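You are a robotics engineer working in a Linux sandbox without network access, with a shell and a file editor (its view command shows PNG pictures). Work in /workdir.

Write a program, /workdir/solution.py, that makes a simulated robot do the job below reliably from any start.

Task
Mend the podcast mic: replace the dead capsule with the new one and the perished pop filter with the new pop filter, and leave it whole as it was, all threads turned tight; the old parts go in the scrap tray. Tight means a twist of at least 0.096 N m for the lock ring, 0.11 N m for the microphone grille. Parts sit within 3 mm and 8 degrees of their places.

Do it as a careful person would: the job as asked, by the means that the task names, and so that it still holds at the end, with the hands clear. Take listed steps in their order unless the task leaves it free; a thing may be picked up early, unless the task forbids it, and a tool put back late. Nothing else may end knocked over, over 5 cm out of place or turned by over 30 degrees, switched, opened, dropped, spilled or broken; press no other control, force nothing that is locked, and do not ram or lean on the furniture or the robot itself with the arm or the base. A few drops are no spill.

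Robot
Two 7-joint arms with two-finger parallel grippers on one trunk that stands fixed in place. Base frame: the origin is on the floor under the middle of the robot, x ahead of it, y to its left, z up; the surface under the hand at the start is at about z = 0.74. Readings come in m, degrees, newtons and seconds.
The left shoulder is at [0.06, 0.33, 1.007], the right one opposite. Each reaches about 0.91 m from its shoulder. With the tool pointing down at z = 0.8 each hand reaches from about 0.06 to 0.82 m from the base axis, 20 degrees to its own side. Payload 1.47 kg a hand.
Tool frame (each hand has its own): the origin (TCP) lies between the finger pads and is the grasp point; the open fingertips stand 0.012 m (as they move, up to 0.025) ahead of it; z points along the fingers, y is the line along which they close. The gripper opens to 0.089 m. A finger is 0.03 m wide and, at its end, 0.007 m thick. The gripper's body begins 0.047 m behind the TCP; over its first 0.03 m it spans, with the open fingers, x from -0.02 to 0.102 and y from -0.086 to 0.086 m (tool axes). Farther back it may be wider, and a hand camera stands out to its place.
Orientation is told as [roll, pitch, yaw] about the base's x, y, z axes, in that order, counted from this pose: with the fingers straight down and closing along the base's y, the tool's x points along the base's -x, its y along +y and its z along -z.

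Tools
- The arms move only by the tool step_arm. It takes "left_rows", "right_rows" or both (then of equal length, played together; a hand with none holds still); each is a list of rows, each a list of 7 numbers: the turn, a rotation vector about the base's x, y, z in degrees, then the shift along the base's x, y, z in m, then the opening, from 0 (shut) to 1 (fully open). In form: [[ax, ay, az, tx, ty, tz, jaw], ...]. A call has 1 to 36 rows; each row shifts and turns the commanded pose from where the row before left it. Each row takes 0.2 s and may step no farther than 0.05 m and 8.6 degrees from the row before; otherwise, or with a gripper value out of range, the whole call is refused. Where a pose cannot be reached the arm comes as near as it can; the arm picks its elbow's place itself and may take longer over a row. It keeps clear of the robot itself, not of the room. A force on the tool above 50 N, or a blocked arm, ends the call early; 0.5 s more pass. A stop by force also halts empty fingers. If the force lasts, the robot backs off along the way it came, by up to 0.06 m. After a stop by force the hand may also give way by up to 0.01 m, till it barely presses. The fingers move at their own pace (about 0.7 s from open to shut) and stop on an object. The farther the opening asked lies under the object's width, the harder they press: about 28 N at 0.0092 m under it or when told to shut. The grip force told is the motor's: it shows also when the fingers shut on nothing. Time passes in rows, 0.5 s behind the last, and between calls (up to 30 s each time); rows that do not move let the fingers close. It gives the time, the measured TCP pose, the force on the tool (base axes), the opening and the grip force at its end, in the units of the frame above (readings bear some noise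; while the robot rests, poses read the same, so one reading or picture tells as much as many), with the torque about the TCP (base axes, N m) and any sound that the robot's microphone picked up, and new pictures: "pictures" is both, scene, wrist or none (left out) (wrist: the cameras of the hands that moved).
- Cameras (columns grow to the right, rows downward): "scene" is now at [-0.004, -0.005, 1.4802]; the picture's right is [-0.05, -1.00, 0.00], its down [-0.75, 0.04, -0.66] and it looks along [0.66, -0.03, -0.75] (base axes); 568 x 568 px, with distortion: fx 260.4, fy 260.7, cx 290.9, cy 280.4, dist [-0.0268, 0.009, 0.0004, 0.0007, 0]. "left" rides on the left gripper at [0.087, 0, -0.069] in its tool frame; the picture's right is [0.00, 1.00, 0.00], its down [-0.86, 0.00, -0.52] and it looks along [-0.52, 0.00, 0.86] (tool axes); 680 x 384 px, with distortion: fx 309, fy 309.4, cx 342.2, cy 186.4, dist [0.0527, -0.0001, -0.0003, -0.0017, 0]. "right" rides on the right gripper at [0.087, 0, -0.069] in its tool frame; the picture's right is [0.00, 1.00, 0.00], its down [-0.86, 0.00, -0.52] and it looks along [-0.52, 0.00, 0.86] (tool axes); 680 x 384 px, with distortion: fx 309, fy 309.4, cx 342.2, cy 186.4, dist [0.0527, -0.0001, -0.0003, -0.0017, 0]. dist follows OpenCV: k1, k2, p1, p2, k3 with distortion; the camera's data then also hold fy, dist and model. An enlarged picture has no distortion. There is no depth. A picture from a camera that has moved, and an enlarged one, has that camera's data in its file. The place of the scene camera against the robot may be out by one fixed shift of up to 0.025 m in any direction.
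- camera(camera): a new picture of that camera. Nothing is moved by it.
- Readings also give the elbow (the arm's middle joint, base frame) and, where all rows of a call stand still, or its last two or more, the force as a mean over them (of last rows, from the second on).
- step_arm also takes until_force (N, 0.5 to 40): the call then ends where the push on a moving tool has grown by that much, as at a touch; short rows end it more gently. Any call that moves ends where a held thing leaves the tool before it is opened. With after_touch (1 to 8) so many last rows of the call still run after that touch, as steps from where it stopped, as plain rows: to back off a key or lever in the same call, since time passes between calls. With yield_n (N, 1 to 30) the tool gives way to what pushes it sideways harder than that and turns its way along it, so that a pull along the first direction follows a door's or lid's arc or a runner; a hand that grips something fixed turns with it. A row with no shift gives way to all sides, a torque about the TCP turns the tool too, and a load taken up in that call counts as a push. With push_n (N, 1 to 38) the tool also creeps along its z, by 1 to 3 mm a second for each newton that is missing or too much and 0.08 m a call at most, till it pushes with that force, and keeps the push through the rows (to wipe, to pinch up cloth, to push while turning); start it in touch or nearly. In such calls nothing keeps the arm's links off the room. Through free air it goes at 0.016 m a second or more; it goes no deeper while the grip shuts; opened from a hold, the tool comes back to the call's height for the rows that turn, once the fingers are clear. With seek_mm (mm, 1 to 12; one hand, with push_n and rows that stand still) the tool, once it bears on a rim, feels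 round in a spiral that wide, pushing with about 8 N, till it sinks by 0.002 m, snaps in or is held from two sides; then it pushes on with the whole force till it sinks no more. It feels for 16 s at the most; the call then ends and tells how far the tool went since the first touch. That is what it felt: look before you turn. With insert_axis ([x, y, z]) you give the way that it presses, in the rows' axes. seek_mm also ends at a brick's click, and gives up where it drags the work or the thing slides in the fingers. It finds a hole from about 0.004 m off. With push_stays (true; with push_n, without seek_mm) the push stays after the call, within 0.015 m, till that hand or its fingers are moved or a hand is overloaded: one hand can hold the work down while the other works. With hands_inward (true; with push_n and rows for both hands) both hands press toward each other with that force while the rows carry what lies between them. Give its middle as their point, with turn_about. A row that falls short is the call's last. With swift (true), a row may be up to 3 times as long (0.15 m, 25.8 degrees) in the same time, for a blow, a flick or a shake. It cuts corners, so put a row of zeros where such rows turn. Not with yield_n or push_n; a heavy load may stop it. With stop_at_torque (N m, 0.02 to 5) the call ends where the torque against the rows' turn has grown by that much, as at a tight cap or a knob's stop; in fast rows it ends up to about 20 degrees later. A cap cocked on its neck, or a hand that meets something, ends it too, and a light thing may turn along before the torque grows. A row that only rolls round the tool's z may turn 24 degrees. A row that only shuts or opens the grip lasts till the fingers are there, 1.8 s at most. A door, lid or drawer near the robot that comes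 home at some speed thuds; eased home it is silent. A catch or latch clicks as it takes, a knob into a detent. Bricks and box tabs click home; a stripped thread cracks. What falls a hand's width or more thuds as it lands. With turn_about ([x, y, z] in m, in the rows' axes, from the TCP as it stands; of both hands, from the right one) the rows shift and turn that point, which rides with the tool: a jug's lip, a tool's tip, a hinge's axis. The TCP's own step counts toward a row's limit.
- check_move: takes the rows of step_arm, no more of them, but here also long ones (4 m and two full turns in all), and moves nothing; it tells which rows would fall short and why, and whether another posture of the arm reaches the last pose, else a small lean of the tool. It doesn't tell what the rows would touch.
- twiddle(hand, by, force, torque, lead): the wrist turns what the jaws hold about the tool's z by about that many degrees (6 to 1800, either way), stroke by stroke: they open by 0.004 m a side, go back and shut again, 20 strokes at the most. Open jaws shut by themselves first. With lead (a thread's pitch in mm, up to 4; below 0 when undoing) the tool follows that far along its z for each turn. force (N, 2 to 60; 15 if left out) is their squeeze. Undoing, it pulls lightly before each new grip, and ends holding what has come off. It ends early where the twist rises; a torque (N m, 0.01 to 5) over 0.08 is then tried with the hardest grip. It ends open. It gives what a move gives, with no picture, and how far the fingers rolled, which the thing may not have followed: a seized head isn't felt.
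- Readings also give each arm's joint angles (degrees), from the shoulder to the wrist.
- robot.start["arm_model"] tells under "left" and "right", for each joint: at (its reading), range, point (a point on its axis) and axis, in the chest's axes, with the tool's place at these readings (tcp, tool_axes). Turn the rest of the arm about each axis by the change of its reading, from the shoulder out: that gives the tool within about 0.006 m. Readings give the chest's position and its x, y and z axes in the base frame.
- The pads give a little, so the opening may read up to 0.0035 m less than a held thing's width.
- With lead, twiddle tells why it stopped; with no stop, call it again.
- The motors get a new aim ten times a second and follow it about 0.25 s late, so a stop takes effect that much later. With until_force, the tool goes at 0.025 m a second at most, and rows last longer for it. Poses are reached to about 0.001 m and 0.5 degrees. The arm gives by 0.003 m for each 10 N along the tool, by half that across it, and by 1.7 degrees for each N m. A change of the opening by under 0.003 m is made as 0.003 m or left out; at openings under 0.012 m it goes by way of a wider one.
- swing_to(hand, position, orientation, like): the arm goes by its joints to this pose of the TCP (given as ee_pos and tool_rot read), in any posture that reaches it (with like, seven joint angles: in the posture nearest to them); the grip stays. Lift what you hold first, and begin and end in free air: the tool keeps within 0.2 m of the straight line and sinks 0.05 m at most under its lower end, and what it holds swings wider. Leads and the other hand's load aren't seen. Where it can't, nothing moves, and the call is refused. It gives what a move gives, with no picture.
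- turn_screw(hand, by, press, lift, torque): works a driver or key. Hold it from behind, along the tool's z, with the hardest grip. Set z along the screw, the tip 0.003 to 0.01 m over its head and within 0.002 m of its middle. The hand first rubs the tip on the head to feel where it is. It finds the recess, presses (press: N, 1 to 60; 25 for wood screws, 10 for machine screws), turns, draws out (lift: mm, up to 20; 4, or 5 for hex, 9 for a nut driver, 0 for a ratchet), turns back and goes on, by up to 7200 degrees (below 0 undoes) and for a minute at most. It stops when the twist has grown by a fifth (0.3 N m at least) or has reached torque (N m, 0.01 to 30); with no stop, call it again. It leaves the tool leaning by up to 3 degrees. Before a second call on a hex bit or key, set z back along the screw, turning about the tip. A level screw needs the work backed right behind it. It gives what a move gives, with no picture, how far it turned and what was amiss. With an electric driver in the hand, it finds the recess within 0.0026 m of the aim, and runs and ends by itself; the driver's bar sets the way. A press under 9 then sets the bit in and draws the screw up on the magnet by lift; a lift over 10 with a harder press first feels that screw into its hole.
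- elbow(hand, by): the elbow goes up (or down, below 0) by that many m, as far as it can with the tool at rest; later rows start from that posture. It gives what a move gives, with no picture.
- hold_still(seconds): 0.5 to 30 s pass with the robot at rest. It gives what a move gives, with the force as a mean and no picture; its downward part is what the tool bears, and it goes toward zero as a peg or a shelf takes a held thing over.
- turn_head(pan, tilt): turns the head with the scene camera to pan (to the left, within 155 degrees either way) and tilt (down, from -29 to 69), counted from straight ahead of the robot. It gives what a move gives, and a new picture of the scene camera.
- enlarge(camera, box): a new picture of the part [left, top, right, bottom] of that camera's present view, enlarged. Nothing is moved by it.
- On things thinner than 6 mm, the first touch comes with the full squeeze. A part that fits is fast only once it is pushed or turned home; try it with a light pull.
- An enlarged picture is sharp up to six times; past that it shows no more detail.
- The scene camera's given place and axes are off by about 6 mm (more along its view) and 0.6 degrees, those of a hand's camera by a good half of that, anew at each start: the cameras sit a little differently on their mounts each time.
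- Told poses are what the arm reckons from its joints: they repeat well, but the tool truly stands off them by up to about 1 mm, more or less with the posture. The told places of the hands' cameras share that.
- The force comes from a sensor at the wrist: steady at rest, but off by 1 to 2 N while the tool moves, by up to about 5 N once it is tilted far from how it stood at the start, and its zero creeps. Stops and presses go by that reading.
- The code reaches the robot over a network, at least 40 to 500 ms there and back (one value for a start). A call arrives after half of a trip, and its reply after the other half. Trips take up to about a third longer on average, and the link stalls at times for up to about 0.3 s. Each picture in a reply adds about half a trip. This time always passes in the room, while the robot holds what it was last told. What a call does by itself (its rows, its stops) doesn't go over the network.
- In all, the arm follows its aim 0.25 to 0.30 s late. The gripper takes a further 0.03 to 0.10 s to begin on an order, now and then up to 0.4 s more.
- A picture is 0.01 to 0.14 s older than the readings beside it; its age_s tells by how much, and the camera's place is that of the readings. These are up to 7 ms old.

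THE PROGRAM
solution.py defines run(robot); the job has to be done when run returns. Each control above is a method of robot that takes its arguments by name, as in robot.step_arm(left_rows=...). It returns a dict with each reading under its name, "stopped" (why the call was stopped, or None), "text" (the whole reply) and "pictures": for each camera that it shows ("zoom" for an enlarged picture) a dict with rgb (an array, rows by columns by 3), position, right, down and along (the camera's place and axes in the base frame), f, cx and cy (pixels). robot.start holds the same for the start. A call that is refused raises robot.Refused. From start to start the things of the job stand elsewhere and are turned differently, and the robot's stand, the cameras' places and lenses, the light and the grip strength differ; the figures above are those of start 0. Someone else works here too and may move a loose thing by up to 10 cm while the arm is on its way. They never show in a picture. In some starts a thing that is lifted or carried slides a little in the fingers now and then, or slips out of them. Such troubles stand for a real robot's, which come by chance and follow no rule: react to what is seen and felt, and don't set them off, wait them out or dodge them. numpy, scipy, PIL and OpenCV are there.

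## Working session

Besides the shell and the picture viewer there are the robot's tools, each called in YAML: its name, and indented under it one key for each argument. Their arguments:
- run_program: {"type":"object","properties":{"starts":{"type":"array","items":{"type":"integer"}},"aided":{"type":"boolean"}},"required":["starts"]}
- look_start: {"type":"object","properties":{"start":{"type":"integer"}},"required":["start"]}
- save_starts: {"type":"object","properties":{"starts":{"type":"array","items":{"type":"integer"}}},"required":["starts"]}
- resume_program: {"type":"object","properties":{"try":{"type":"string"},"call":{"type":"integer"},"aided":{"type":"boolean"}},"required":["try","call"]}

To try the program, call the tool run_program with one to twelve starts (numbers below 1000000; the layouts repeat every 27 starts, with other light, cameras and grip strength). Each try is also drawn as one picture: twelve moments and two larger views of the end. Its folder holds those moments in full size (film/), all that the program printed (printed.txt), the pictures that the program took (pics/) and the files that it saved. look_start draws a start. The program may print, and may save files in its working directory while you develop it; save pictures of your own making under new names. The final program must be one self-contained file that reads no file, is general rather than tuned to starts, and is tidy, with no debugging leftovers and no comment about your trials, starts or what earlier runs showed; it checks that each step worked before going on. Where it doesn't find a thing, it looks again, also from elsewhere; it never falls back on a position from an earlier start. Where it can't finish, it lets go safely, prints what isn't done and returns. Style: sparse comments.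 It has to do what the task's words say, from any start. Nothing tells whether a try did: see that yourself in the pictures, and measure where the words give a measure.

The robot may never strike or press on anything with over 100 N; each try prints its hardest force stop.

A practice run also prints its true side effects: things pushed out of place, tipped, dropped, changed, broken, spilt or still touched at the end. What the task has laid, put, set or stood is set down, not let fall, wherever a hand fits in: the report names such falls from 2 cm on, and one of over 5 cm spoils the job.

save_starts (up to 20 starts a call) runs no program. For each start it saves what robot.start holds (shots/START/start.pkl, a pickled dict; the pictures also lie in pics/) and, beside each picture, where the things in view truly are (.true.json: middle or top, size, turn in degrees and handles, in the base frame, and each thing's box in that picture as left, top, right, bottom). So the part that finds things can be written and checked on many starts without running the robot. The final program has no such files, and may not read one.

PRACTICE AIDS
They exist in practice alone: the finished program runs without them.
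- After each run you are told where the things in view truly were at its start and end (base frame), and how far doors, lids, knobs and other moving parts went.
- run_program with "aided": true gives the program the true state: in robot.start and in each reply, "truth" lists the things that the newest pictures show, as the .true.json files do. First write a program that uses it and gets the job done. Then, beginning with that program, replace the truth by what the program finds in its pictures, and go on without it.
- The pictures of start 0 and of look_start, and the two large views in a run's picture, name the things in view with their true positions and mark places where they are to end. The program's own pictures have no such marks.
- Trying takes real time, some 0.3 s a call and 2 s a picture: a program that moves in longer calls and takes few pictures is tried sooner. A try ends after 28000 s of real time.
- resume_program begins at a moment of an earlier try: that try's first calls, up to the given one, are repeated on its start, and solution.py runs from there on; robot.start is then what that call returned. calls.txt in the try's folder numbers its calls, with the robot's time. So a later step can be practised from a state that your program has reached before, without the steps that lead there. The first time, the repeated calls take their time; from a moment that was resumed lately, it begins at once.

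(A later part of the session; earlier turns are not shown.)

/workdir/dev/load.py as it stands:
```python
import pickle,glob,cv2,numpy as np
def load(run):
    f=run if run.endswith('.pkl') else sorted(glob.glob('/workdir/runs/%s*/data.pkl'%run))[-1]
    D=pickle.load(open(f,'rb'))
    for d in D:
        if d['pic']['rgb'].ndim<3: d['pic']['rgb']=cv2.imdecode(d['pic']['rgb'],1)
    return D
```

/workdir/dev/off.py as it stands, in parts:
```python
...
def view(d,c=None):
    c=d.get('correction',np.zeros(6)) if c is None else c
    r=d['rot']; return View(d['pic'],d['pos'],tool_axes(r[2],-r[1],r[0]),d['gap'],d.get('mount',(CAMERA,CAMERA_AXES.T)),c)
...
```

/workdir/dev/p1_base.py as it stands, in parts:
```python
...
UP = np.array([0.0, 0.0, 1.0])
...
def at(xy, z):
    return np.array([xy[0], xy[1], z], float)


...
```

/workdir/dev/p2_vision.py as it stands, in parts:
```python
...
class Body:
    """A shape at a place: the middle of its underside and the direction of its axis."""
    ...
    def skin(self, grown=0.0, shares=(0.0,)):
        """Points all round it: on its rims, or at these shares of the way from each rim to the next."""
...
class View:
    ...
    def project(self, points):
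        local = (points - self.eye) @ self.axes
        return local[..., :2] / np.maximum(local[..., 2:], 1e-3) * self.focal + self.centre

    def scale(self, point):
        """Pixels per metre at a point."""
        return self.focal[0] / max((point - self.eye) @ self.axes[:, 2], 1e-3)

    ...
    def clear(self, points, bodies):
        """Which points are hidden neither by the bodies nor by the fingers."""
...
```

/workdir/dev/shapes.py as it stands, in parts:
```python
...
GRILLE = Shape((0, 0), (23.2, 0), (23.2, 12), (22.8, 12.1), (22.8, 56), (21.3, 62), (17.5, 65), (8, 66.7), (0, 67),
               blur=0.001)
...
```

```bash
cd /workdir/dev; python3 - <<'E'
from off import *
# grain statistics of the grille vs. other things
def grain(v,sig):
    b=v.log.mean(2); return cv2.GaussianBlur(np.abs(cv2.GaussianBlur(b,(0,0),0.7)-cv2.GaussianBlur(b,(0,0),sig)),(0,0),2*sig)
for run in ('035','030'):
  for i,d in enumerate(load(run)):
    if 'zoom' not in d['tag'] or 'mount' not in d: continue
    v=view(d); T=d['all']; out=[]
    if 'microphone grille' not in T: continue
    m=np.array(T['podcast mic']['centre']); g=np.array(T['microphone grille']['centre'])
    for name,b in (('true',Body(GRILLE,g-UP*.0335)),('mic',Body(GRILLE,at(m,.826)))):
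        P=b.skin(0.0002,(0.25,.5,.75)); P=P[v.clear(P,[b])]
        if len(P)<40: continue
        G=grain(v,3.0); u=np.round(v.project(P)).astype(int)
        out.append('%s n%d scale%.1f grain %.3f'%(name,len(P),v.scale(b.middle)/1000,np.median(G[u[:,1],u[:,0]])))
    if out and (i>18 and i<42): print(run,i,d['tag'][5:35],np.round(g,3),out)
E
```

```text
035 21 go_over_mic<g<pull_off<take_of [0.62 0.1  0.86] ['true n107 scale3.7 grain 0.214', 'mic n108 scale3.6 grain 0.220']
035 22 inspect<g<pull_off<take_off<at [0.62 0.1  0.93] ['true n170 scale3.3 grain 0.090', 'mic n218 scale2.1 grain 0.131']
035 24 inspect<g<set_down<park<g zoom [0.51 0.01 0.93] ['true n168 scale3.3 grain 0.125']
035 25 sight<g<set_down<park<g zoom [0.51 0.01 0.77] ['true n220 scale4.1 grain 0.245']
035 27 go_over_mic<g<pull_off<take_of [0.51 0.01 0.77] ['mic n101 scale3.7 grain 0.042']
035 28 inspect<g<pull_off<take_off<at [0.51 0.01 0.77] ['mic n169 scale3.9 grain 0.064']
035 29 go_over_mic<g<pull_off<take_of [0.51 0.01 0.77] ['mic n76 scale3.6 grain 0.046']
035 31 go_over_mic<g<pull_off<take_of [0.51 0.01 0.77] ['mic n99 scale3.7 grain 0.047']
035 32 inspect<g<pull_off<take_off<at [0.51 0.01 0.77] ['mic n152 scale4.5 grain 0.059']
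035 36 inspect<g<set_down<park<g zoom [0.51 0.01 0.77] ['true n137 scale2.7 grain 0.154']
035 39 go_over_mic<g<pull_off<take_of [0.51 0.01 0.77] ['mic n99 scale3.7 grain 0.049']
035 40 inspect<g<pull_off<take_off<at [0.51 0.01 0.77] ['mic n170 scale3.8 grain 0.057']
030 19 inspect<g<set_down<park<g zoom [0.62 0.1  0.86] ['true n188 scale1.6 grain 0.068', 'mic n188 scale1.6 grain 0.066']
030 22 go_over_mic<g<pull_off<take_of [0.62 0.1  0.86] ['true n119 scale3.7 grain 0.258', 'mic n120 scale3.7 grain 0.259']
030 23 go_over_mic<g<pull_off<take_of [0.62 0.1  0.86] ['true n105 scale3.6 grain 0.241', 'mic n106 scale3.6 grain 0.248']
030 24 seen_on_mic<g<pull_off<take_of [0.62 0.1  0.93] ['mic n218 scale4.1 grain 0.147']
030 25 go_over_mic<g<pull_off<take_of [0.62 0.1  0.86] ['true n96 scale3.7 grain 0.237', 'mic n105 scale3.6 grain 0.243']
030 26 inspect<g<recover<attempt<_att [0.63 0.07 0.88] ['true n207 scale2.4 grain 0.127', 'mic n195 scale2.2 grain 0.190']
030 28 inspect<g<set_down<park<g zoom [0.63 0.07 0.88] ['mic n43 scale1.7 grain 0.075']
030 35 sight<g<find<set_down<park zoo [0.63 0.07 0.88] ['true n166 scale5.2 grain 0.393', 'mic n202 scale5.0 grain 0.400']
030 37 go_over_mic<g<pull_off<take_of [0.64 0.07 0.88] ['mic n68 scale3.5 grain 0.057']
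030 39 go_over_mic<g<pull_off<take_of [0.63 0.08 0.88] ['true n42 scale4.0 grain 0.119', 'mic n97 scale3.7 grain 0.114']
030 40 go_over_mic<g<pull_off<take_of [0.63 0.08 0.88] ['true n42 scale3.9 grain 0.124', 'mic n98 scale3.7 grain 0.083']
030 41 go_over_mic<g<pull_off<take_of [0.63 0.07 0.88] ['true n43 scale4.0 grain 0.101', 'mic n99 scale3.7 grain 0.081']
```

```bash
cd /workdir/dev; ls -la; cat build.sh; cat p1_base.py; cat shapes.py
```

```text
total 140
drwxr-xr-x 2 agent agent  4096 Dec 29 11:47 .
drwxr-xr-x 8 agent agent  4096 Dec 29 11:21 ..
-rwxr-xr-x 1 agent agent   240 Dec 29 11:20 build.sh
-rw-r--r-- 1 agent agent  3479 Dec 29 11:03 debug.py
-rw-r--r-- 1 agent agent  2642 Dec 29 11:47 debug2.py
-rw-r--r-- 1 agent agent   683 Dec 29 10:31 dsheet.py
-rw-r--r-- 1 agent agent   200 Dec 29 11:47 ed.py
-rw-r--r-- 1 agent agent  1289 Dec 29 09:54 exp_thread.py
-rw-r--r-- 1 agent agent   743 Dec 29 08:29 last.py
-rwxr-xr-x 1 agent agent   392 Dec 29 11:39 lg.sh
-rw-r--r-- 1 agent agent  3646 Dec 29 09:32 lib.py
-rw-r--r-- 1 agent agent   289 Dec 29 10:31 load.py
-rwxr-xr-x 1 agent agent    61 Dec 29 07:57 mk.sh
-rwxr-xr-x 1 agent agent   204 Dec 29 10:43 mk2.sh
-rw-r--r-- 1 agent agent  3151 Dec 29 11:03 off.py
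-rw-r--r-- 1 agent agent  2256 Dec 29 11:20 p1_base.py
-rw-r--r-- 1 agent agent 18241 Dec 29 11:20 p2_vision.py
-rw-r--r-- 1 agent agent  8333 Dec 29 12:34 p3_hand.py
-rw-r--r-- 1 agent agent 24344 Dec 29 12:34 p4_job.py
-rw-r--r-- 1 agent agent  9938 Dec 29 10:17 proto.py
-rw-r--r-- 1 agent agent  2483 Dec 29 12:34 shapes.py
-rw-r--r-- 1 agent agent   725 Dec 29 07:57 sheet.py
#!/bin/sh
# build.sh [dbg]
cd /workdir/dev; cat p1_base.py p2_vision.py shapes.py p3_hand.py p4_job.py > ../solution.py
[ "$1" = dbg ] && cat debug.py debug2.py >> ../solution.py
python3 -m py_compile ../solution.py && wc -l ../solution.py
"""Mend the podcast mic: strip it, scrap the old capsule and pop filter, rebuild it with the new ones."""
from dataclasses import dataclass

import cv2
import numpy as np
from scipy import ndimage
from scipy.optimize import least_squares
from scipy.spatial.transform import Rotation

TABLE = 0.74
BOARD = TABLE + 0.006
TRAY_FLOOR = TABLE + 0.004
FULL_OPENING = 0.089
SHOULDER = {"left": np.array([0.06, 0.33, 1.007]), "right": np.array([0.06, -0.33, 1.007])}
UP = np.array([0.0, 0.0, 1.0])
LEVEL = np.eye(3)[:2]
GRID_STEP = 0.003
GRID = np.stack(np.meshgrid(np.arange(0.27, 0.90, GRID_STEP), np.arange(-0.63, 0.63, GRID_STEP), indexing="ij"), -1)
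TRAY_SIZE = np.array([0.15, 0.12])
TRAY_COLOUR = (1.1, 0.1, -0.65)


class Trouble(Exception):
    """A step that cannot be done."""


def norm(v):
    return float(np.linalg.norm(v))


def at(xy, z):
    return np.array([xy[0], xy[1], z], float)


def heading(degrees):
    return np.array([np.cos(np.radians(degrees)), np.sin(np.radians(degrees)), 0.0])


def wrapped(degrees):
    return (degrees + 180.0) % 360.0 - 180.0


def tool_axes(yaw, lean=0.0, roll=0.0):
    """Fingers down, the camera behind them as seen along yaw; lean points them ahead."""
    return Rotation.from_euler("xyz", [roll, -lean, yaw], degrees=True).as_matrix() @ np.diag([-1.0, 1.0, -1.0])


def fingertip(gap):
    """How far the fingertips stand ahead of the TCP."""
    return np.sqrt(0.055**2 - (gap / 2 - 0.009) ** 2) - 0.030


def finger_points(gap, side):
    """Points round one finger, in the tool's axes."""
    tip = fingertip(gap)
    return np.array([(x, side * (gap / 2 + thickness), z)
                     for z in np.linspace(tip, -0.047, 6) for x in (-0.016, 0, 0.016)
                     for thickness in (0, 0.008 + 0.45 * (tip - z))])


def gripper_points(gap):
    """Points round the fingers, the gripper's body and the wrist, in the tool's axes."""
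    body = [(x, y, z) for x in np.linspace(-0.02, 0.102, 6) for y in np.linspace(-0.086, 0.086, 9)
            for z in (-0.047, -0.077) if x < 0.03 or abs(y) < 0.05]
    wrist = [at(0.048 * heading(angle), z) for angle in range(0, 360, 30) for z in (-0.1, -0.14, -0.18)]
    return np.vstack([finger_points(gap, -1), finger_points(gap, 1), body, wrist])


STAND = Shape((0, 0), (65.5, 0), (65.8, 9.9), (0, 14))
NECK = Shape((0, 0), (14.5, 0), (14.5, 58), (23.6, 86), (0, 86))
HEAD = Shape((11, -9), (23.6, 0), (19.4, 0), (19.3, 6.8), (18.3, 8), (14, 8), (13.9, 23.6), (13, 24.3), (11, 24.1))
FOAM = Shape((0, 0), (27.4, 0), (28.8, 3.8), (28.9, 39.3), (26.4, 48.6), (21.6, 53), (12, 56), (0, 57))
GRILLE = Shape((0, 0), (23.2, 0), (23.2, 12), (22.8, 12.1), (22.8, 56), (21.3, 62), (17.5, 65), (8, 66.7), (0, 67),
               blur=0.001)
FILTER = Shape((0, 0), (17.9, 0), (18, 16.9), (16.8, 18), (0, 18))
LOCK = Shape((14.6, 0), (17.3, 0), (17.5, 20.4), (16.6, 21.2), (11.1, 21.1), (11.2, 17.9), (14.6, 17.9))
DAMPER = Shape((10.9, 0), (13.7, 0), (13.8, 8.4), (13.1, 9), (10.9, 9))
CAP = Shape((0, 0), (13.4, 0), (13.5, 9.5), (12.3, 10.6), (0, 10.6))
CAPSULE = Shape((0, 0), (9.2, 0), (10.4, 1.2), (10.4, 14.2), (13.7, 14.2), (13.8, 16.3), (10.5, 16.6), (10.5, 36.3),
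                (8.8, 37.7), (8.3, 37.7), (8.3, 37.6), (0, 37.6))


@dataclass(eq=False)
class Part:
    name: str
    shape: Shape
    colour: tuple      # log of red by green, of blue by green and of brightness, less the mat's
    seat: float        # height of its underside on the mic
    hold: float        # how far above its underside the TCP grips it
    width: float       # where it is gripped
    squeeze: float     # the opening asked for
    pitch: float = 0.0
    body: Body = None  # where it was last seen, when off the mic

    @property
    def soft(self):
        return self.shape in (FOAM, FILTER)

    @property
    def wide(self):
        return 2 * self.shape.radius + 0.016


def parts():
    return (Part("foam windshield", FOAM, (0.33, -1.1, -0.25), 0.846, 0.028, 0.0554, 0.0554),
            Part("grille", GRILLE, (0.08, 0.05, -0.2), 0.826, 0.047, 0.045, 0.039, pitch=0.001),
            Part("perished pop filter", FILTER, (0.3, -0.28, -0.5), 0.865, 0.0275, 0.0336, 0.029),
            Part("resonator cap", CAP, (0.09, 0.03, 0.35), 0.8663, 0.0262, 0.0265, 0.021),
            Part("lock ring", LOCK, (0.08, 0.04, -0.35), 0.844, 0.028, 0.034, 0.028, pitch=0.00125),
            Part("damping ring", DAMPER, (-0.5, -0.39, -0.6), 0.8526, 0.0265, 0.0273, 0.022),
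            Part("dead capsule", CAPSULE, (0.13, 0.03, -0.85), 0.836, 0.045, 0.0208, 0.014),
            Part("new capsule", CAPSULE, (0.47, -1.0, -0.7), 0.836, 0.045, 0.0208, 0.014),
            Part("new pop filter", FILTER, (-0.36, 0.45, -0.5), 0.865, 0.031, 0.035, 0.0345))
```

```bash
cd /workdir/dev; cat p2_vision.py
```

```text
class Shape:
    """A round body, given by its cross-section: (radius, height) in mm, anticlockwise."""

    CELL = 0.00025

    def __init__(self, *corners, blur=0.0002):
        self.corners = np.array(corners, float) / 1000
        self.radius, self.height = self.corners.max(0)
        self.blur = blur
        sides = np.roll(self.corners, -1, 0) - self.corners
        self.normals = sides[:, ::-1] * [1, -1] / np.linalg.norm(sides, axis=1, keepdims=True)
        section = np.zeros((int(self.height / self.CELL) + 4, int(self.radius / self.CELL) + 4), np.uint8)
        cv2.fillPoly(section, [np.round(self.corners / self.CELL).astype(np.int32) + [0, 1]], 1)
        self.section = cv2.erode(section, np.ones((3, 3), np.uint8)) > 0

    def holds(self, points):
        """Which points, given in the body's own axes, lie inside it."""
        rows, columns = self.section.shape
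        r = np.round(np.hypot(points[..., 0], points[..., 1]) / self.CELL).astype(int)
        z = np.round(points[..., 2] / self.CELL).astype(int) + 1
        return self.section[np.clip(z, 0, rows - 1), np.minimum(r, columns - 1)]

    def edges(self, eye, spacing):
        """Points and tangents of the rims and outlines that face the eye."""
        points, tangents = [], []
        distance, facing = np.hypot(*eye[:2]), np.arctan2(eye[1], eye[0])
        for i, (r, z) in enumerate(self.corners):
            before, after = self.normals[i - 1], self.normals[i]
            r2, z2 = self.corners[(i + 1) % len(self.corners)]
            if r > 0:
                angles = np.arange(0, 2 * np.pi, spacing / r)
                seen = [n[0] * (distance * np.cos(angles - facing) - r) + n[1] * (eye[2] - z) > 0
                        for n in (before, after)]
                crease = before @ after < (0.8 if max(abs(before[0]), abs(after[0])) > 0.97 else 0.5)
                angles = angles[seen[0] | seen[1] if crease else seen[0] ^ seen[1]]
                points += [(r * np.cos(a), r * np.sin(a), z) for a in angles]
                tangents += [(-np.sin(a), np.cos(a), 0) for a in angles]
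            grazing = (r - after[1] * (eye[2] - z) / after[0]) / distance if after[0] > 0.05 else 2
            if abs(grazing) < 1 and r + r2 > 0:
                count = int(np.hypot(r2 - r, z2 - z) / spacing + 0.5)
                for a in facing + np.arccos(grazing) * np.array([1, -1]):
                    first, last = at(r * heading(np.degrees(a)), z), at(r2 * heading(np.degrees(a)), z2)
                    points += [first + (k + 0.5) / count * (last - first) for k in range(count)]
                    tangents += [(last - first) / norm(last - first)] * count
        return np.array(points), np.array(tangents)


@dataclass
class Body:
    """A shape at a place: the middle of its underside and the direction of its axis."""
    shape: Shape
    foot: np.ndarray
    axis: np.ndarray = None

    def __post_init__(self):
        self.axis = UP if self.axis is None else self.axis / norm(self.axis)
        across = np.cross(self.axis, [0.6, 0.8, 0.0] if abs(self.axis[2]) > 0.3 else UP)
        across /= norm(across)
        self.axes = np.column_stack([across, np.cross(self.axis, across), self.axis])

    @property
    def middle(self):
        return self.foot + self.axis * self.shape.height / 2

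    @property
    def tilt(self):
        return float(np.degrees(np.arccos(np.clip(self.axis[2], -1, 1))))

    def holds(self, points):
        return self.shape.holds((points - self.foot) @ self.axes)

    def distance(self, points):
        """From the nearest of the points to the cylinder round it."""
        x, y, z = ((points - self.middle) @ self.axes).T
        beyond = np.maximum([np.hypot(x, y) - self.shape.radius, np.abs(z) - self.shape.height / 2], 0)
        return float(np.hypot(*beyond).min())

    def skin(self, grown=0.0, shares=(0.0,)):
        """Points all round it: on its rims, or at these shares of the way from each rim to the next."""
        corners, angles = self.shape.corners, np.linspace(0, 2 * np.pi, 16, endpoint=False)
        sides = np.roll(corners, -1, 0) - corners
        wide = (np.linalg.norm(sides, axis=1) > 0.0025) | (shares == (0.0,))
        r, z = np.concatenate([(corners + s * sides + grown * self.shape.normals)[wide] for s in shares]).T
        local = np.stack([np.outer(r, np.cos(angles)), np.outer(r, np.sin(angles)), np.outer(z, np.ones(16))], -1)
        return self.foot + local.reshape(-1, 3) @ self.axes.T

    def shifted(self, shift):
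        return Body(self.shape, self.foot + shift, self.axis)


class View:
    """A hand camera's picture, freed of distortion, with the camera's corrected place."""

    def __init__(self, picture, tcp, tool, gap, mount, correction):
        self.tcp, self.tool, self.gap, self.mount = tcp, tool, gap, mount
        self.focal = np.array([picture["f"], picture.get("fy", picture["f"])])
        self.centre = np.array([picture["cx"], picture["cy"]])
        self.rgb = np.ascontiguousarray(picture["rgb"])
        if picture.get("dist") is not None:
            lens = np.array([[self.focal[0], 0, self.centre[0]], [0, self.focal[1], self.centre[1]], [0, 0, 1]])
            maps = cv2.initUndistortRectifyMap(lens, np.array(picture["dist"], float), None, lens,
                                               self.rgb.shape[1::-1], cv2.CV_32FC1)
            self.rgb = cv2.remap(self.rgb, *maps, cv2.INTER_LINEAR, borderMode=cv2.BORDER_REPLICATE)
        self.log = np.log(self.rgb.astype(np.float32) + 12)
        red, green, blue = np.moveaxis(cv2.GaussianBlur(self.log, (0, 0), 1.0), -1, 0)
        self.colours = np.dstack([red - green, blue - green, (red + green + blue) / 3])
        self.slopes = {}
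        self.correct(correction)

    def correct(self, correction):
        place, axes = self.mount
        self.eye = self.tcp + self.tool @ (place + correction[:3])
        self.axes = self.tool @ Rotation.from_rotvec(correction[3:]).as_matrix() @ axes

    def project(self, points):
        local = (points - self.eye) @ self.axes
        return local[..., :2] / np.maximum(local[..., 2:], 1e-3) * self.focal + self.centre

    def scale(self, point):
        """Pixels per metre at a point."""
        return self.focal[0] / max((point - self.eye) @ self.axes[:, 2], 1e-3)

    def inside(self, pixels, margin=3):
        return np.all((pixels >= margin) & (pixels < np.array(self.rgb.shape[1::-1]) - margin), -1)

    def sample(self, points, hiding=()):
        """The colours at the points; not a number where the fingers or these bodies are in front."""
        hidden = np.zeros(self.rgb.shape[:2], np.uint8)
        fingers = [self.tcp + finger_points(self.gap, side) @ self.tool.T for side in (-1, 1)]
        for skin in fingers + [body.skin(0.003) for body in hiding]:
            skin = skin[(skin - self.eye) @ self.axes[:, 2] > 0.02]
            if len(skin) > 2:
                cv2.fillConvexPoly(hidden, cv2.convexHull(self.project(skin).astype(np.int32)), 1)
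        pixels = np.round(self.project(points))
        inside = self.inside(pixels)
        column, row = np.moveaxis(pixels * inside[..., None], -1, 0).astype(int)
        seen = inside & (cv2.dilate(hidden, np.ones((7, 7), np.uint8))[row, column] == 0)
        return np.where(seen[..., None], self.colours[row, column], np.nan)

    def colours_of(self, body, others=()):
        points = body.skin(0.0002, (0.25, 0.5, 0.75))
        colours = self.sample(points[self.clear(points, [body, *others])])
        return colours[~np.isnan(colours[:, 0])]

    def in_fingers(self, points):
        x, y, z = np.moveaxis((points - self.tcp) @ self.tool, -1, 0)
        behind_tip = fingertip(self.gap) + 0.001 - z
        outside = np.abs(y) - self.gap / 2
        return ((behind_tip > 0) & (np.abs(x) < 0.0165 + 0.03 * (behind_tip > 0.055))
                & (outside > -0.0006) & (outside < 0.009 + 0.45 * behind_tip))

    def clear(self, points, bodies):
        """Which points are hidden neither by the bodies nor by the fingers."""
        rays = self.eye - points
        lengths = np.linalg.norm(rays, axis=1, keepdims=True)
        steps = np.r_[np.arange(0.0005, 0.02, 0.0007), np.arange(0.02, lengths.max() - 0.05, 0.0025)]
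        way = points[:, None] + (rays / lengths)[:, None] * steps[:, None]
        hidden = self.in_fingers(way)
        for body in bodies:
            hidden |= body.holds(way)
        return ~hidden.any(1) & self.inside(self.project(points))

    def edges(self, body, others=()):
        """The body's visible edge points, and their normals in the picture."""
        points, tangents = body.shape.edges((self.eye - body.foot) @ body.axes, body.shape.radius / 14)
        points, tangents = body.foot + points @ body.axes.T, tangents @ body.axes.T
        seen = self.clear(points, [body, *others])
        along = self.project(points[seen] + tangents[seen] * 1e-4) - self.project(points[seen])
        return points[seen], along[:, ::-1] * [1, -1] / (np.linalg.norm(along, axis=1, keepdims=True) + 1e-12)

    def slope(self, sigma, meshed):
        """The picture's colour gradients at one sharpness; for meshed things also those of its grain."""
        if (sigma, meshed) not in self.slopes:
            brightness = self.log.mean(2, keepdims=True)
            layers = [0.7 * brightness, 1.5 * (self.log - brightness)]
            if meshed:
                layers.append(3 * np.abs(brightness - cv2.GaussianBlur(brightness, (0, 0), sigma)[..., None]))
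            smooth = cv2.GaussianBlur(np.concatenate(layers, 2), (0, 0), sigma)
            down, right = np.gradient(smooth * 2.5 * sigma, axis=(0, 1))
            products = [right * right, 2 * right * down, down * down]
            self.slopes[sigma, meshed] = np.dstack([p.sum(2) for p in products])
        return self.slopes[sigma, meshed]

    def contrast(self, body, pixels, normals, blur=0.0):
        """How strong an edge with these normals is at these pixels (edge points by places)."""
        sigma = max(1.0, round(2 * max(blur, body.shape.blur) * self.scale(body.middle)) / 2)
        slope = self.slope(sigma, body.shape.blur > 0.0005)
        found = cv2.remap(slope, *np.moveaxis(pixels.astype(np.float32), -1, 0), cv2.INTER_LINEAR)
        nx, ny = normals.T[..., None]
        return np.sqrt(np.maximum(found[..., 0] * nx * nx + found[..., 1] * nx * ny + found[..., 2] * ny * ny, 0))

    def match(self, body, others, reach):
        """For each edge point, the nearest clear edge of the picture across it."""
        points, normals = self.edges(body, others)
        if len(points) < 12:
            return points[:0], normals[:0], np.zeros(0), np.zeros(0)
        scale = self.scale(body.middle)
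        count = int(max(reach * scale, 2.5) * 2) + 1
        offsets = np.arange(-count, count + 1) / 2
        pixels = self.project(points)
        strength = self.contrast(body, pixels[:, None] + normals[:, None] * offsets[:, None], normals)
        left, middle, right = strength[:, :-2], strength[:, 1:-1], strength[:, 2:]
        nearness = np.exp(-2 * (offsets[1:-1] / offsets[-1]) ** 2)
        peaks = np.sqrt(middle) * nearness * ((middle > left) & (middle >= right))
        best = np.arange(len(points)), peaks.argmax(1)
        bend = np.minimum(left[best] - 2 * middle[best] + right[best], -1e-6)
        offset = offsets[1:-1][best[1]] + np.clip((left[best] - right[best]) / bend / 4, -0.25, 0.25)
        weight = np.clip((middle[best] - 0.02) / 0.1, 0, 1) * (peaks[best] > 0)
        return points, normals, (pixels * normals).sum(1) + offset, weight

    def misfit(self, points, normals, target):
        """Distances from the matched edges, in metres at the points."""
        depth = (points - self.eye) @ self.axes[:, 2]
        return ((self.project(points) * normals).sum(1) - target) * depth / self.focal[0]

    def search(self, body, ways, reach, others=(), count=1):
        """The places, shifted along the ways, where the body's edges fall best on the picture's."""
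        points, normals = self.edges(body, others)
        if len(points) < 12:
            return [body]
        half = int(min(reach / 0.0005, 10 if len(ways) > 2 else 25))
        steps = np.linspace(-reach, reach, 2 * half + 1)
        shifts = np.stack(np.meshgrid(*[steps] * len(ways)), -1).reshape(-1, len(ways)) @ np.array(ways)
        strength = self.contrast(body, self.project(points[:, None] + shifts), normals, 0.35 * reach / half)
        score = np.minimum(strength, 0.25).mean(0)
        found = []
        while len(found) < count and score.max() > 0:
            best = shifts[score.argmax()]
            found.append(body.shifted(best))
            score[np.linalg.norm(shifts - best, axis=1) < max(0.003, 3 * reach / half)] = 0
        return found or [body]

    def locate(self, body, ways, reach, others=(), also=(), tilts=(), count=3):
        """The best fit within reach along the ways; it may also shift along `also` and tilt."""
        fits = [self.fit(b, [*ways, *also], tilts, others) for b in [body] + self.search(body, ways, reach, others, count)]
        return max(fits, key=lambda fit: fit[1] - 2 * norm(fit[0].foot - body.foot))

    def fit(self, body, ways=(), tilts=(), others=()):
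        """Refine a body's place along the ways and about the tilt axes; gives it and the share of edges found."""
        ways, tilts = np.reshape(ways, (-1, 3)), np.reshape(tilts, (-1, 3))
        for reach in (0.002, 0.0012, 0.0007):
            points, normals, target, weight = self.match(body, others, max(reach, 1.5 * body.shape.blur))
            if weight.sum() < 8:
                return body, 0.0

            def moved(p, what):
                turn = Rotation.from_rotvec(p[len(ways):] @ tilts / body.shape.radius / 1000)
                return body.middle + turn.apply(what - body.middle) + p[:len(ways)] @ ways / 1000

            def residuals(p):
                return np.r_[self.misfit(moved(p, points), normals, target) * weight * 1000, 0.03 * p]

            p = least_squares(residuals, np.zeros(len(ways) + len(tilts)), loss="cauchy", f_scale=reach * 300).x
            near = np.exp(-(self.misfit(moved(p, points), normals, target) / (0.0004 + body.shape.blur)) ** 2)
            foot = moved(p, body.foot)
            body = Body(body.shape, foot, moved(p, body.foot + body.axis) - foot)
        return body, float(np.mean(near * np.minimum(2 * weight, 1)))


def calibrate(views, bodies, correction, trust=0.001):
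    """The camera's mounting error, and the bodies' places anew, from views that show them."""
    for reach in (0.003, 0.002, 0.001, 0.0007):
        matches = []
        for view in views:
            view.correct(correction)
            for i, body in enumerate(bodies):
                others = [b for b in bodies if b is not body] + [Body(NECK, at(body.foot, TABLE))]
                matches.append((view, i, *view.match(body, others, reach)))

        def residuals(p):
            shifts = p[6:].reshape(-1, 2)
            found = [p[:3] / 50, p[3:6] / 15, p[6:] * trust]
            for view, i, points, normals, target, weight in matches:
                view.correct(p[:6] / 1000)
                found.append(view.misfit(points + at(shifts[i] / 1000, 0), normals, target) * weight * 1000)
            return np.concatenate(found)

        first = np.r_[correction * 1000, np.zeros(2 * len(bodies))]
        solution = least_squares(residuals, first, loss="cauchy", f_scale=reach * 300)
        correction, shifts = solution.x[:6] / 1000, solution.x[6:].reshape(-1, 2) / 1000
        bodies = [Body(b.shape, b.foot + at(shift, 0)) for b, shift in zip(bodies, shifts)]
    return correction, bodies, float(np.mean(np.abs(solution.fun) < 0.5))


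def likeness(colours, wanted):
    """0 to 1: how like the wanted colour these are. Both count from the mat's colour."""
    hue = np.array(wanted[:2])
    along = colours[..., :2] @ hue / (hue @ hue)
    aside = np.linalg.norm(colours[..., :2] - along[..., None] * hue, axis=-1) / (0.05 + 0.2 * norm(hue))
    paler = np.maximum(1 - along, (along - 1) / 2) / 0.45
    return np.nan_to_num(np.exp(-(aside**2 + paler**2 + ((colours[..., 2] - wanted[2]) / 0.7) ** 2) ** 2 / 2))


def is_mat(colours):
    return (np.abs(colours[..., 0]) < 0.08) & (np.abs(colours[..., 1]) < 0.14) & (np.abs(colours[..., 2] + 0.2) < 0.8)


def mat_colour(views):
    """The commonest colour in the middle of the table."""
    colours = np.vstack([view.sample(grid_at(TABLE)[80:150:2, 60:-60:2]).reshape(-1, 3) for view in views])
    colours = colours[~np.isnan(colours[:, 0])]
    if len(colours) < 200:
        raise Trouble("the table is not in view")
    trials = colours[::len(colours) // 100]
    alike = np.all(np.abs(colours - trials[:, None]) < [0.04, 0.06, 0.4], -1)
    return np.median(colours[alike[alike.sum(1).argmax()]], 0)


def grid_at(z):
    return np.dstack([GRID, np.full(GRID.shape[:2], z)])


def spots(view, mat, part, z, hiding=()):
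    """Places on the level z that stand out in the part's colour and size, as (score, xy), best first."""
    like = likeness(view.sample(grid_at(z), hiding) - mat, part.colour).astype(np.float32)
    size = part.shape.radius / GRID_STEP
    score = cv2.GaussianBlur(like, (0, 0), 0.6 * size) - 1.3 * cv2.GaussianBlur(like, (0, 0), 2.5 * size)
    peaks = (score == ndimage.maximum_filter(score, int(3 * size))) & (score > 0.1)
    return sorted(zip(score[peaks], GRID[peaks]), key=lambda spot: -spot[0])


def tray_in(view, mat, hiding=()):
    """The scrap tray as (misfit, middle, direction of its long side), or None."""
    colours = view.sample(grid_at(TABLE + 0.018), hiding) - mat
    labels, count = ndimage.label(ndimage.binary_opening(likeness(colours, TRAY_COLOUR) > 0.2, iterations=2))
    found = []
    for label in range(1, count + 1):
        cells = GRID[labels == label].astype(np.float32)
        middle, sides, angle = cv2.minAreaRect(cells)
        misfit = norm(np.sort(sides)[::-1] - TRAY_SIZE) + 0.03 * (1 - len(cells) * GRID_STEP**2 / np.prod(TRAY_SIZE))
        if misfit < 0.04:
            found.append((misfit, np.array(middle), heading(angle + 90 * (sides[1] > sides[0]))[:2]))
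    return min(found, key=lambda tray: tray[0], default=None)
```

```bash
cd /workdir/dev; cat p3_hand.py
```

```text
class Hand:
    """One arm. It keeps track of the commanded pose, from which the rows are counted."""

    def __init__(self, robot, side):
        self.robot, self.side = robot, side
        self.sign = 1 if side == "left" else -1
        self.reply = {**robot.start, **robot.camera(camera=side)}
        self.lens = self.reply["pictures"][side]
        self.mount = ((self.lens["position"] - self.position) @ self.axes,
                      self.axes.T @ np.column_stack([self.lens[k] for k in ("right", "down", "along")]))
        self.opening = self.gap
        self.correction = np.zeros(6)
        self.mat = None
        self.load = self.held = self.slipped_at = None
        self.resting = False
        self.take_bearings()

    def read(self, name):
        return np.array(self.reply[f"{self.side}_{name}"], float)

    @property
    def position(self):
        return self.read("ee_pos")

    @property
    def axes(self):
        roll, pitch, yaw = self.read("tool_rot")
        return tool_axes(yaw, -pitch, roll)

    @property
    def gap(self):
        return float(self.read("finger_gap"))

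    def take_bearings(self):
        _, pitch, yaw = self.read("tool_rot")
        self.aim, self.aim_axes, self.readings = self.position, self.axes, 1
        self.yaw, self.lean = self.nearest_yaw(yaw, self.aim, 360), -float(np.round(pitch))

    def azimuth(self, point):
        d = point[:2] - SHOULDER[self.side][:2]
        return float(np.degrees(np.arctan2(d[1], d[0])))

    def yaw_at(self, point, turn=0.0):
        """The yaw that lies `turn` degrees (0 to 310) from the near end of the wrist's range."""
        return self.azimuth(point) + self.sign * (turn + 15)

    def nearest_yaw(self, yaw, point, period=180):
        first = self.yaw_at(point, -25)
        return first + self.sign * (self.sign * (yaw - first) % period)

    def spare_reach(self, point, yaw=0.0, lean=0.0):
        z = tool_axes(yaw, lean)[:, 2]
        to_flange = point - 0.247 * z - SHOULDER[self.side]
        along = to_flange @ z
        return 0.641 - np.hypot(along, np.sqrt((to_flange**2).sum(-1) - along**2) - 0.076)

    def within_reach(self, point, yaw=0.0, lean=0.0):
        while self.spare_reach(point, yaw, lean) < 0:
            point = point - 0.004 * heading(self.azimuth(point))
        return point

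    def take(self, part, body):
        """Note that the fingers hold this part, which is now there."""
        self.load, self.slipped_at = part, self.position
        self.held = Body(body.shape, (body.foot - self.position) @ self.axes, body.axis @ self.axes)

    @property
    def carried(self):
        return Body(self.held.shape, self.position + self.axes @ self.held.foot, self.axes @ self.held.axis)

    @property
    def hang(self):
        """How far the fingers and what they hold reach below the TCP."""
        return max(0.025, self.position[2] - self.carried.skin()[:, 2].min()) if self.load else 0.025

    def call(self, control, **arguments):
        self.reply = {**self.reply, **getattr(self.robot, control)(**arguments)}
        return self.reply["stopped"]

    def play(self, rows, **options):
        for first in range(0, len(rows), 36):
            part = [[float(v) for v in row] for row in rows[first:first + 36]]
            if self.call("step_arm", **{f"{self.side}_rows": part}, **options):
                break
        return self.reply["stopped"]

    def row(self, turn=(0, 0, 0), shift=(0, 0, 0)):
        return [*turn, *shift, min(1.0, max(0.0, self.opening / FULL_OPENING))]

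    def turn_to(self, axes):
        turn = Rotation.from_matrix(axes @ self.aim_axes.T).as_rotvec(degrees=True)
        self.aim_axes = axes
        return turn

    def rows_to(self, point, yaw, lean, step, roll):
        only_roll = abs(lean) + abs(self.lean) < 0.01 and norm(point - self.aim) < 0.003
        angle = np.hypot(yaw - self.yaw, lean - self.lean)
        count = int(max(1, np.ceil(norm(point - self.aim) / step), np.ceil(angle / (roll if only_roll else 8))))
        rows, origin = [], self.aim
        for share in np.arange(1, count + 1) / count:
            shift = np.round(origin + share * (point - origin) - self.aim, 4)  # rows count in tenths of a mm
            axes = tool_axes(self.yaw + share * (yaw - self.yaw), self.lean + share * (lean - self.lean))
            rows.append(self.row(self.turn_to(axes), shift))
            self.aim = self.aim + shift
        self.yaw, self.lean = yaw, lean
        return rows

    def trim(self):
        """Rows that take out what the orientation has drifted."""
        turn = self.turn_to(tool_axes(self.yaw, self.lean))
        count = int(np.ceil(norm(turn) / 8)) if norm(turn) > 0.005 else 0
        return [self.row(turn / max(count, 1))] * count

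    def move(self, point=None, yaw=None, lean=None, step=0.035, roll=23.5, settle=0, **options):
        """Go straight to a pose; tells why it stopped, if it did."""
        pose = [now if new is None else new for new, now in ((point, self.aim), (yaw, self.yaw), (lean, self.lean))]
        for _ in range(6):
            stopped = self.play(self.trim() + self.rows_to(*pose, step, roll) + [self.row()] * settle, **options)
            if stopped or norm(self.position - self.aim) > 0.005:
                self.restart()
            if "left the tool" not in str(stopped):
                break
            self.slipped_at = self.position
            if self.load and not self.load.soft:  # a soft thing, held lightly, sets off this stop and yet stays
                break
        return stopped

    def restart(self):
        """After a stop the rows count from where the tool is."""
        self.yaw += wrapped(self.read("tool_rot")[2] - self.yaw)
        self.aim, self.aim_axes, self.readings = self.position, self.axes, 0
        self.lean = -float(np.round(self.read("tool_rot")[1] / 2) * 2)

    def go(self, goal=None, **how):
        """A move through free air that has to arrive."""
        goal = np.array(self.aim if goal is None else goal, float)
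        stopped = self.move(goal, **how)
        if not stopped and norm(self.position - goal) > 0.005:
            stopped = self.move(goal, **how)
        if stopped or norm(self.position - goal) > 0.005:
            raise Trouble(f"the {self.side} hand did not get to {np.round(goal, 3)}")
        drift = Rotation.from_matrix(self.axes @ self.aim_axes.T).as_rotvec() * [1, 1, 0]
        if norm(self.position - self.aim) > 0.0015 or norm(drift) > 0.009:
            self.readings = 0
        self.readings += 1
        gain = max(0.12, 1 / (self.readings + 0.3))
        self.aim = self.aim + gain * (self.position - self.aim)
        self.aim_axes = Rotation.from_rotvec(gain * drift).as_matrix() @ self.aim_axes

    def raise_elbow(self):
        """Rolling the wrist swings the elbow aside, in the end up to a joint's limit."""
        if abs((self.read("elbow") - SHOULDER[self.side]) @ heading(self.azimuth(self.aim) + 90)) > 0.08:
            self.call("elbow", hand=self.side, by=0.3)
            self.restart()

    def lower(self, z, force, xy=None):
        """Go down to z by feel; tells whether something was touched."""
        return bool(self.move(at(self.aim if xy is None else xy, z), step=0.005, until_force=force))

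    def jaws(self, opening, settle=0):
        self.opening = opening
        self.play([self.row()] * (1 + settle))

    def view(self, picture):
        return View(self.reply["pictures"][picture], self.position, self.axes, self.gap, self.mount, self.correction)

    def look(self):
        self.call("camera", camera=self.side)
        return self.view(self.side)

    def zoom(self, point, radius):
        """An enlarged picture of what lies within radius of a point."""
        lens = self.lens
        height, width = lens["rgb"].shape[:2]
        x, y, z = ((point - self.position) @ self.axes - self.mount[0] - self.correction[:3]) @ self.mount[1]
        middle = np.array([lens["cx"], lens["cy"]]) + lens["f"] * np.array([x, y]) / max(z, 0.03)
        half = np.clip(lens["f"] * radius / max(z, 0.03), 32, height / 2) * np.array([width / height, 1])
        middle = np.clip(middle, half, [width, height] - half)
        self.call("enlarge", camera=self.side, box=[int(v) for v in (*(middle - half), *(middle + half))])
        return self.view("zoom")
```

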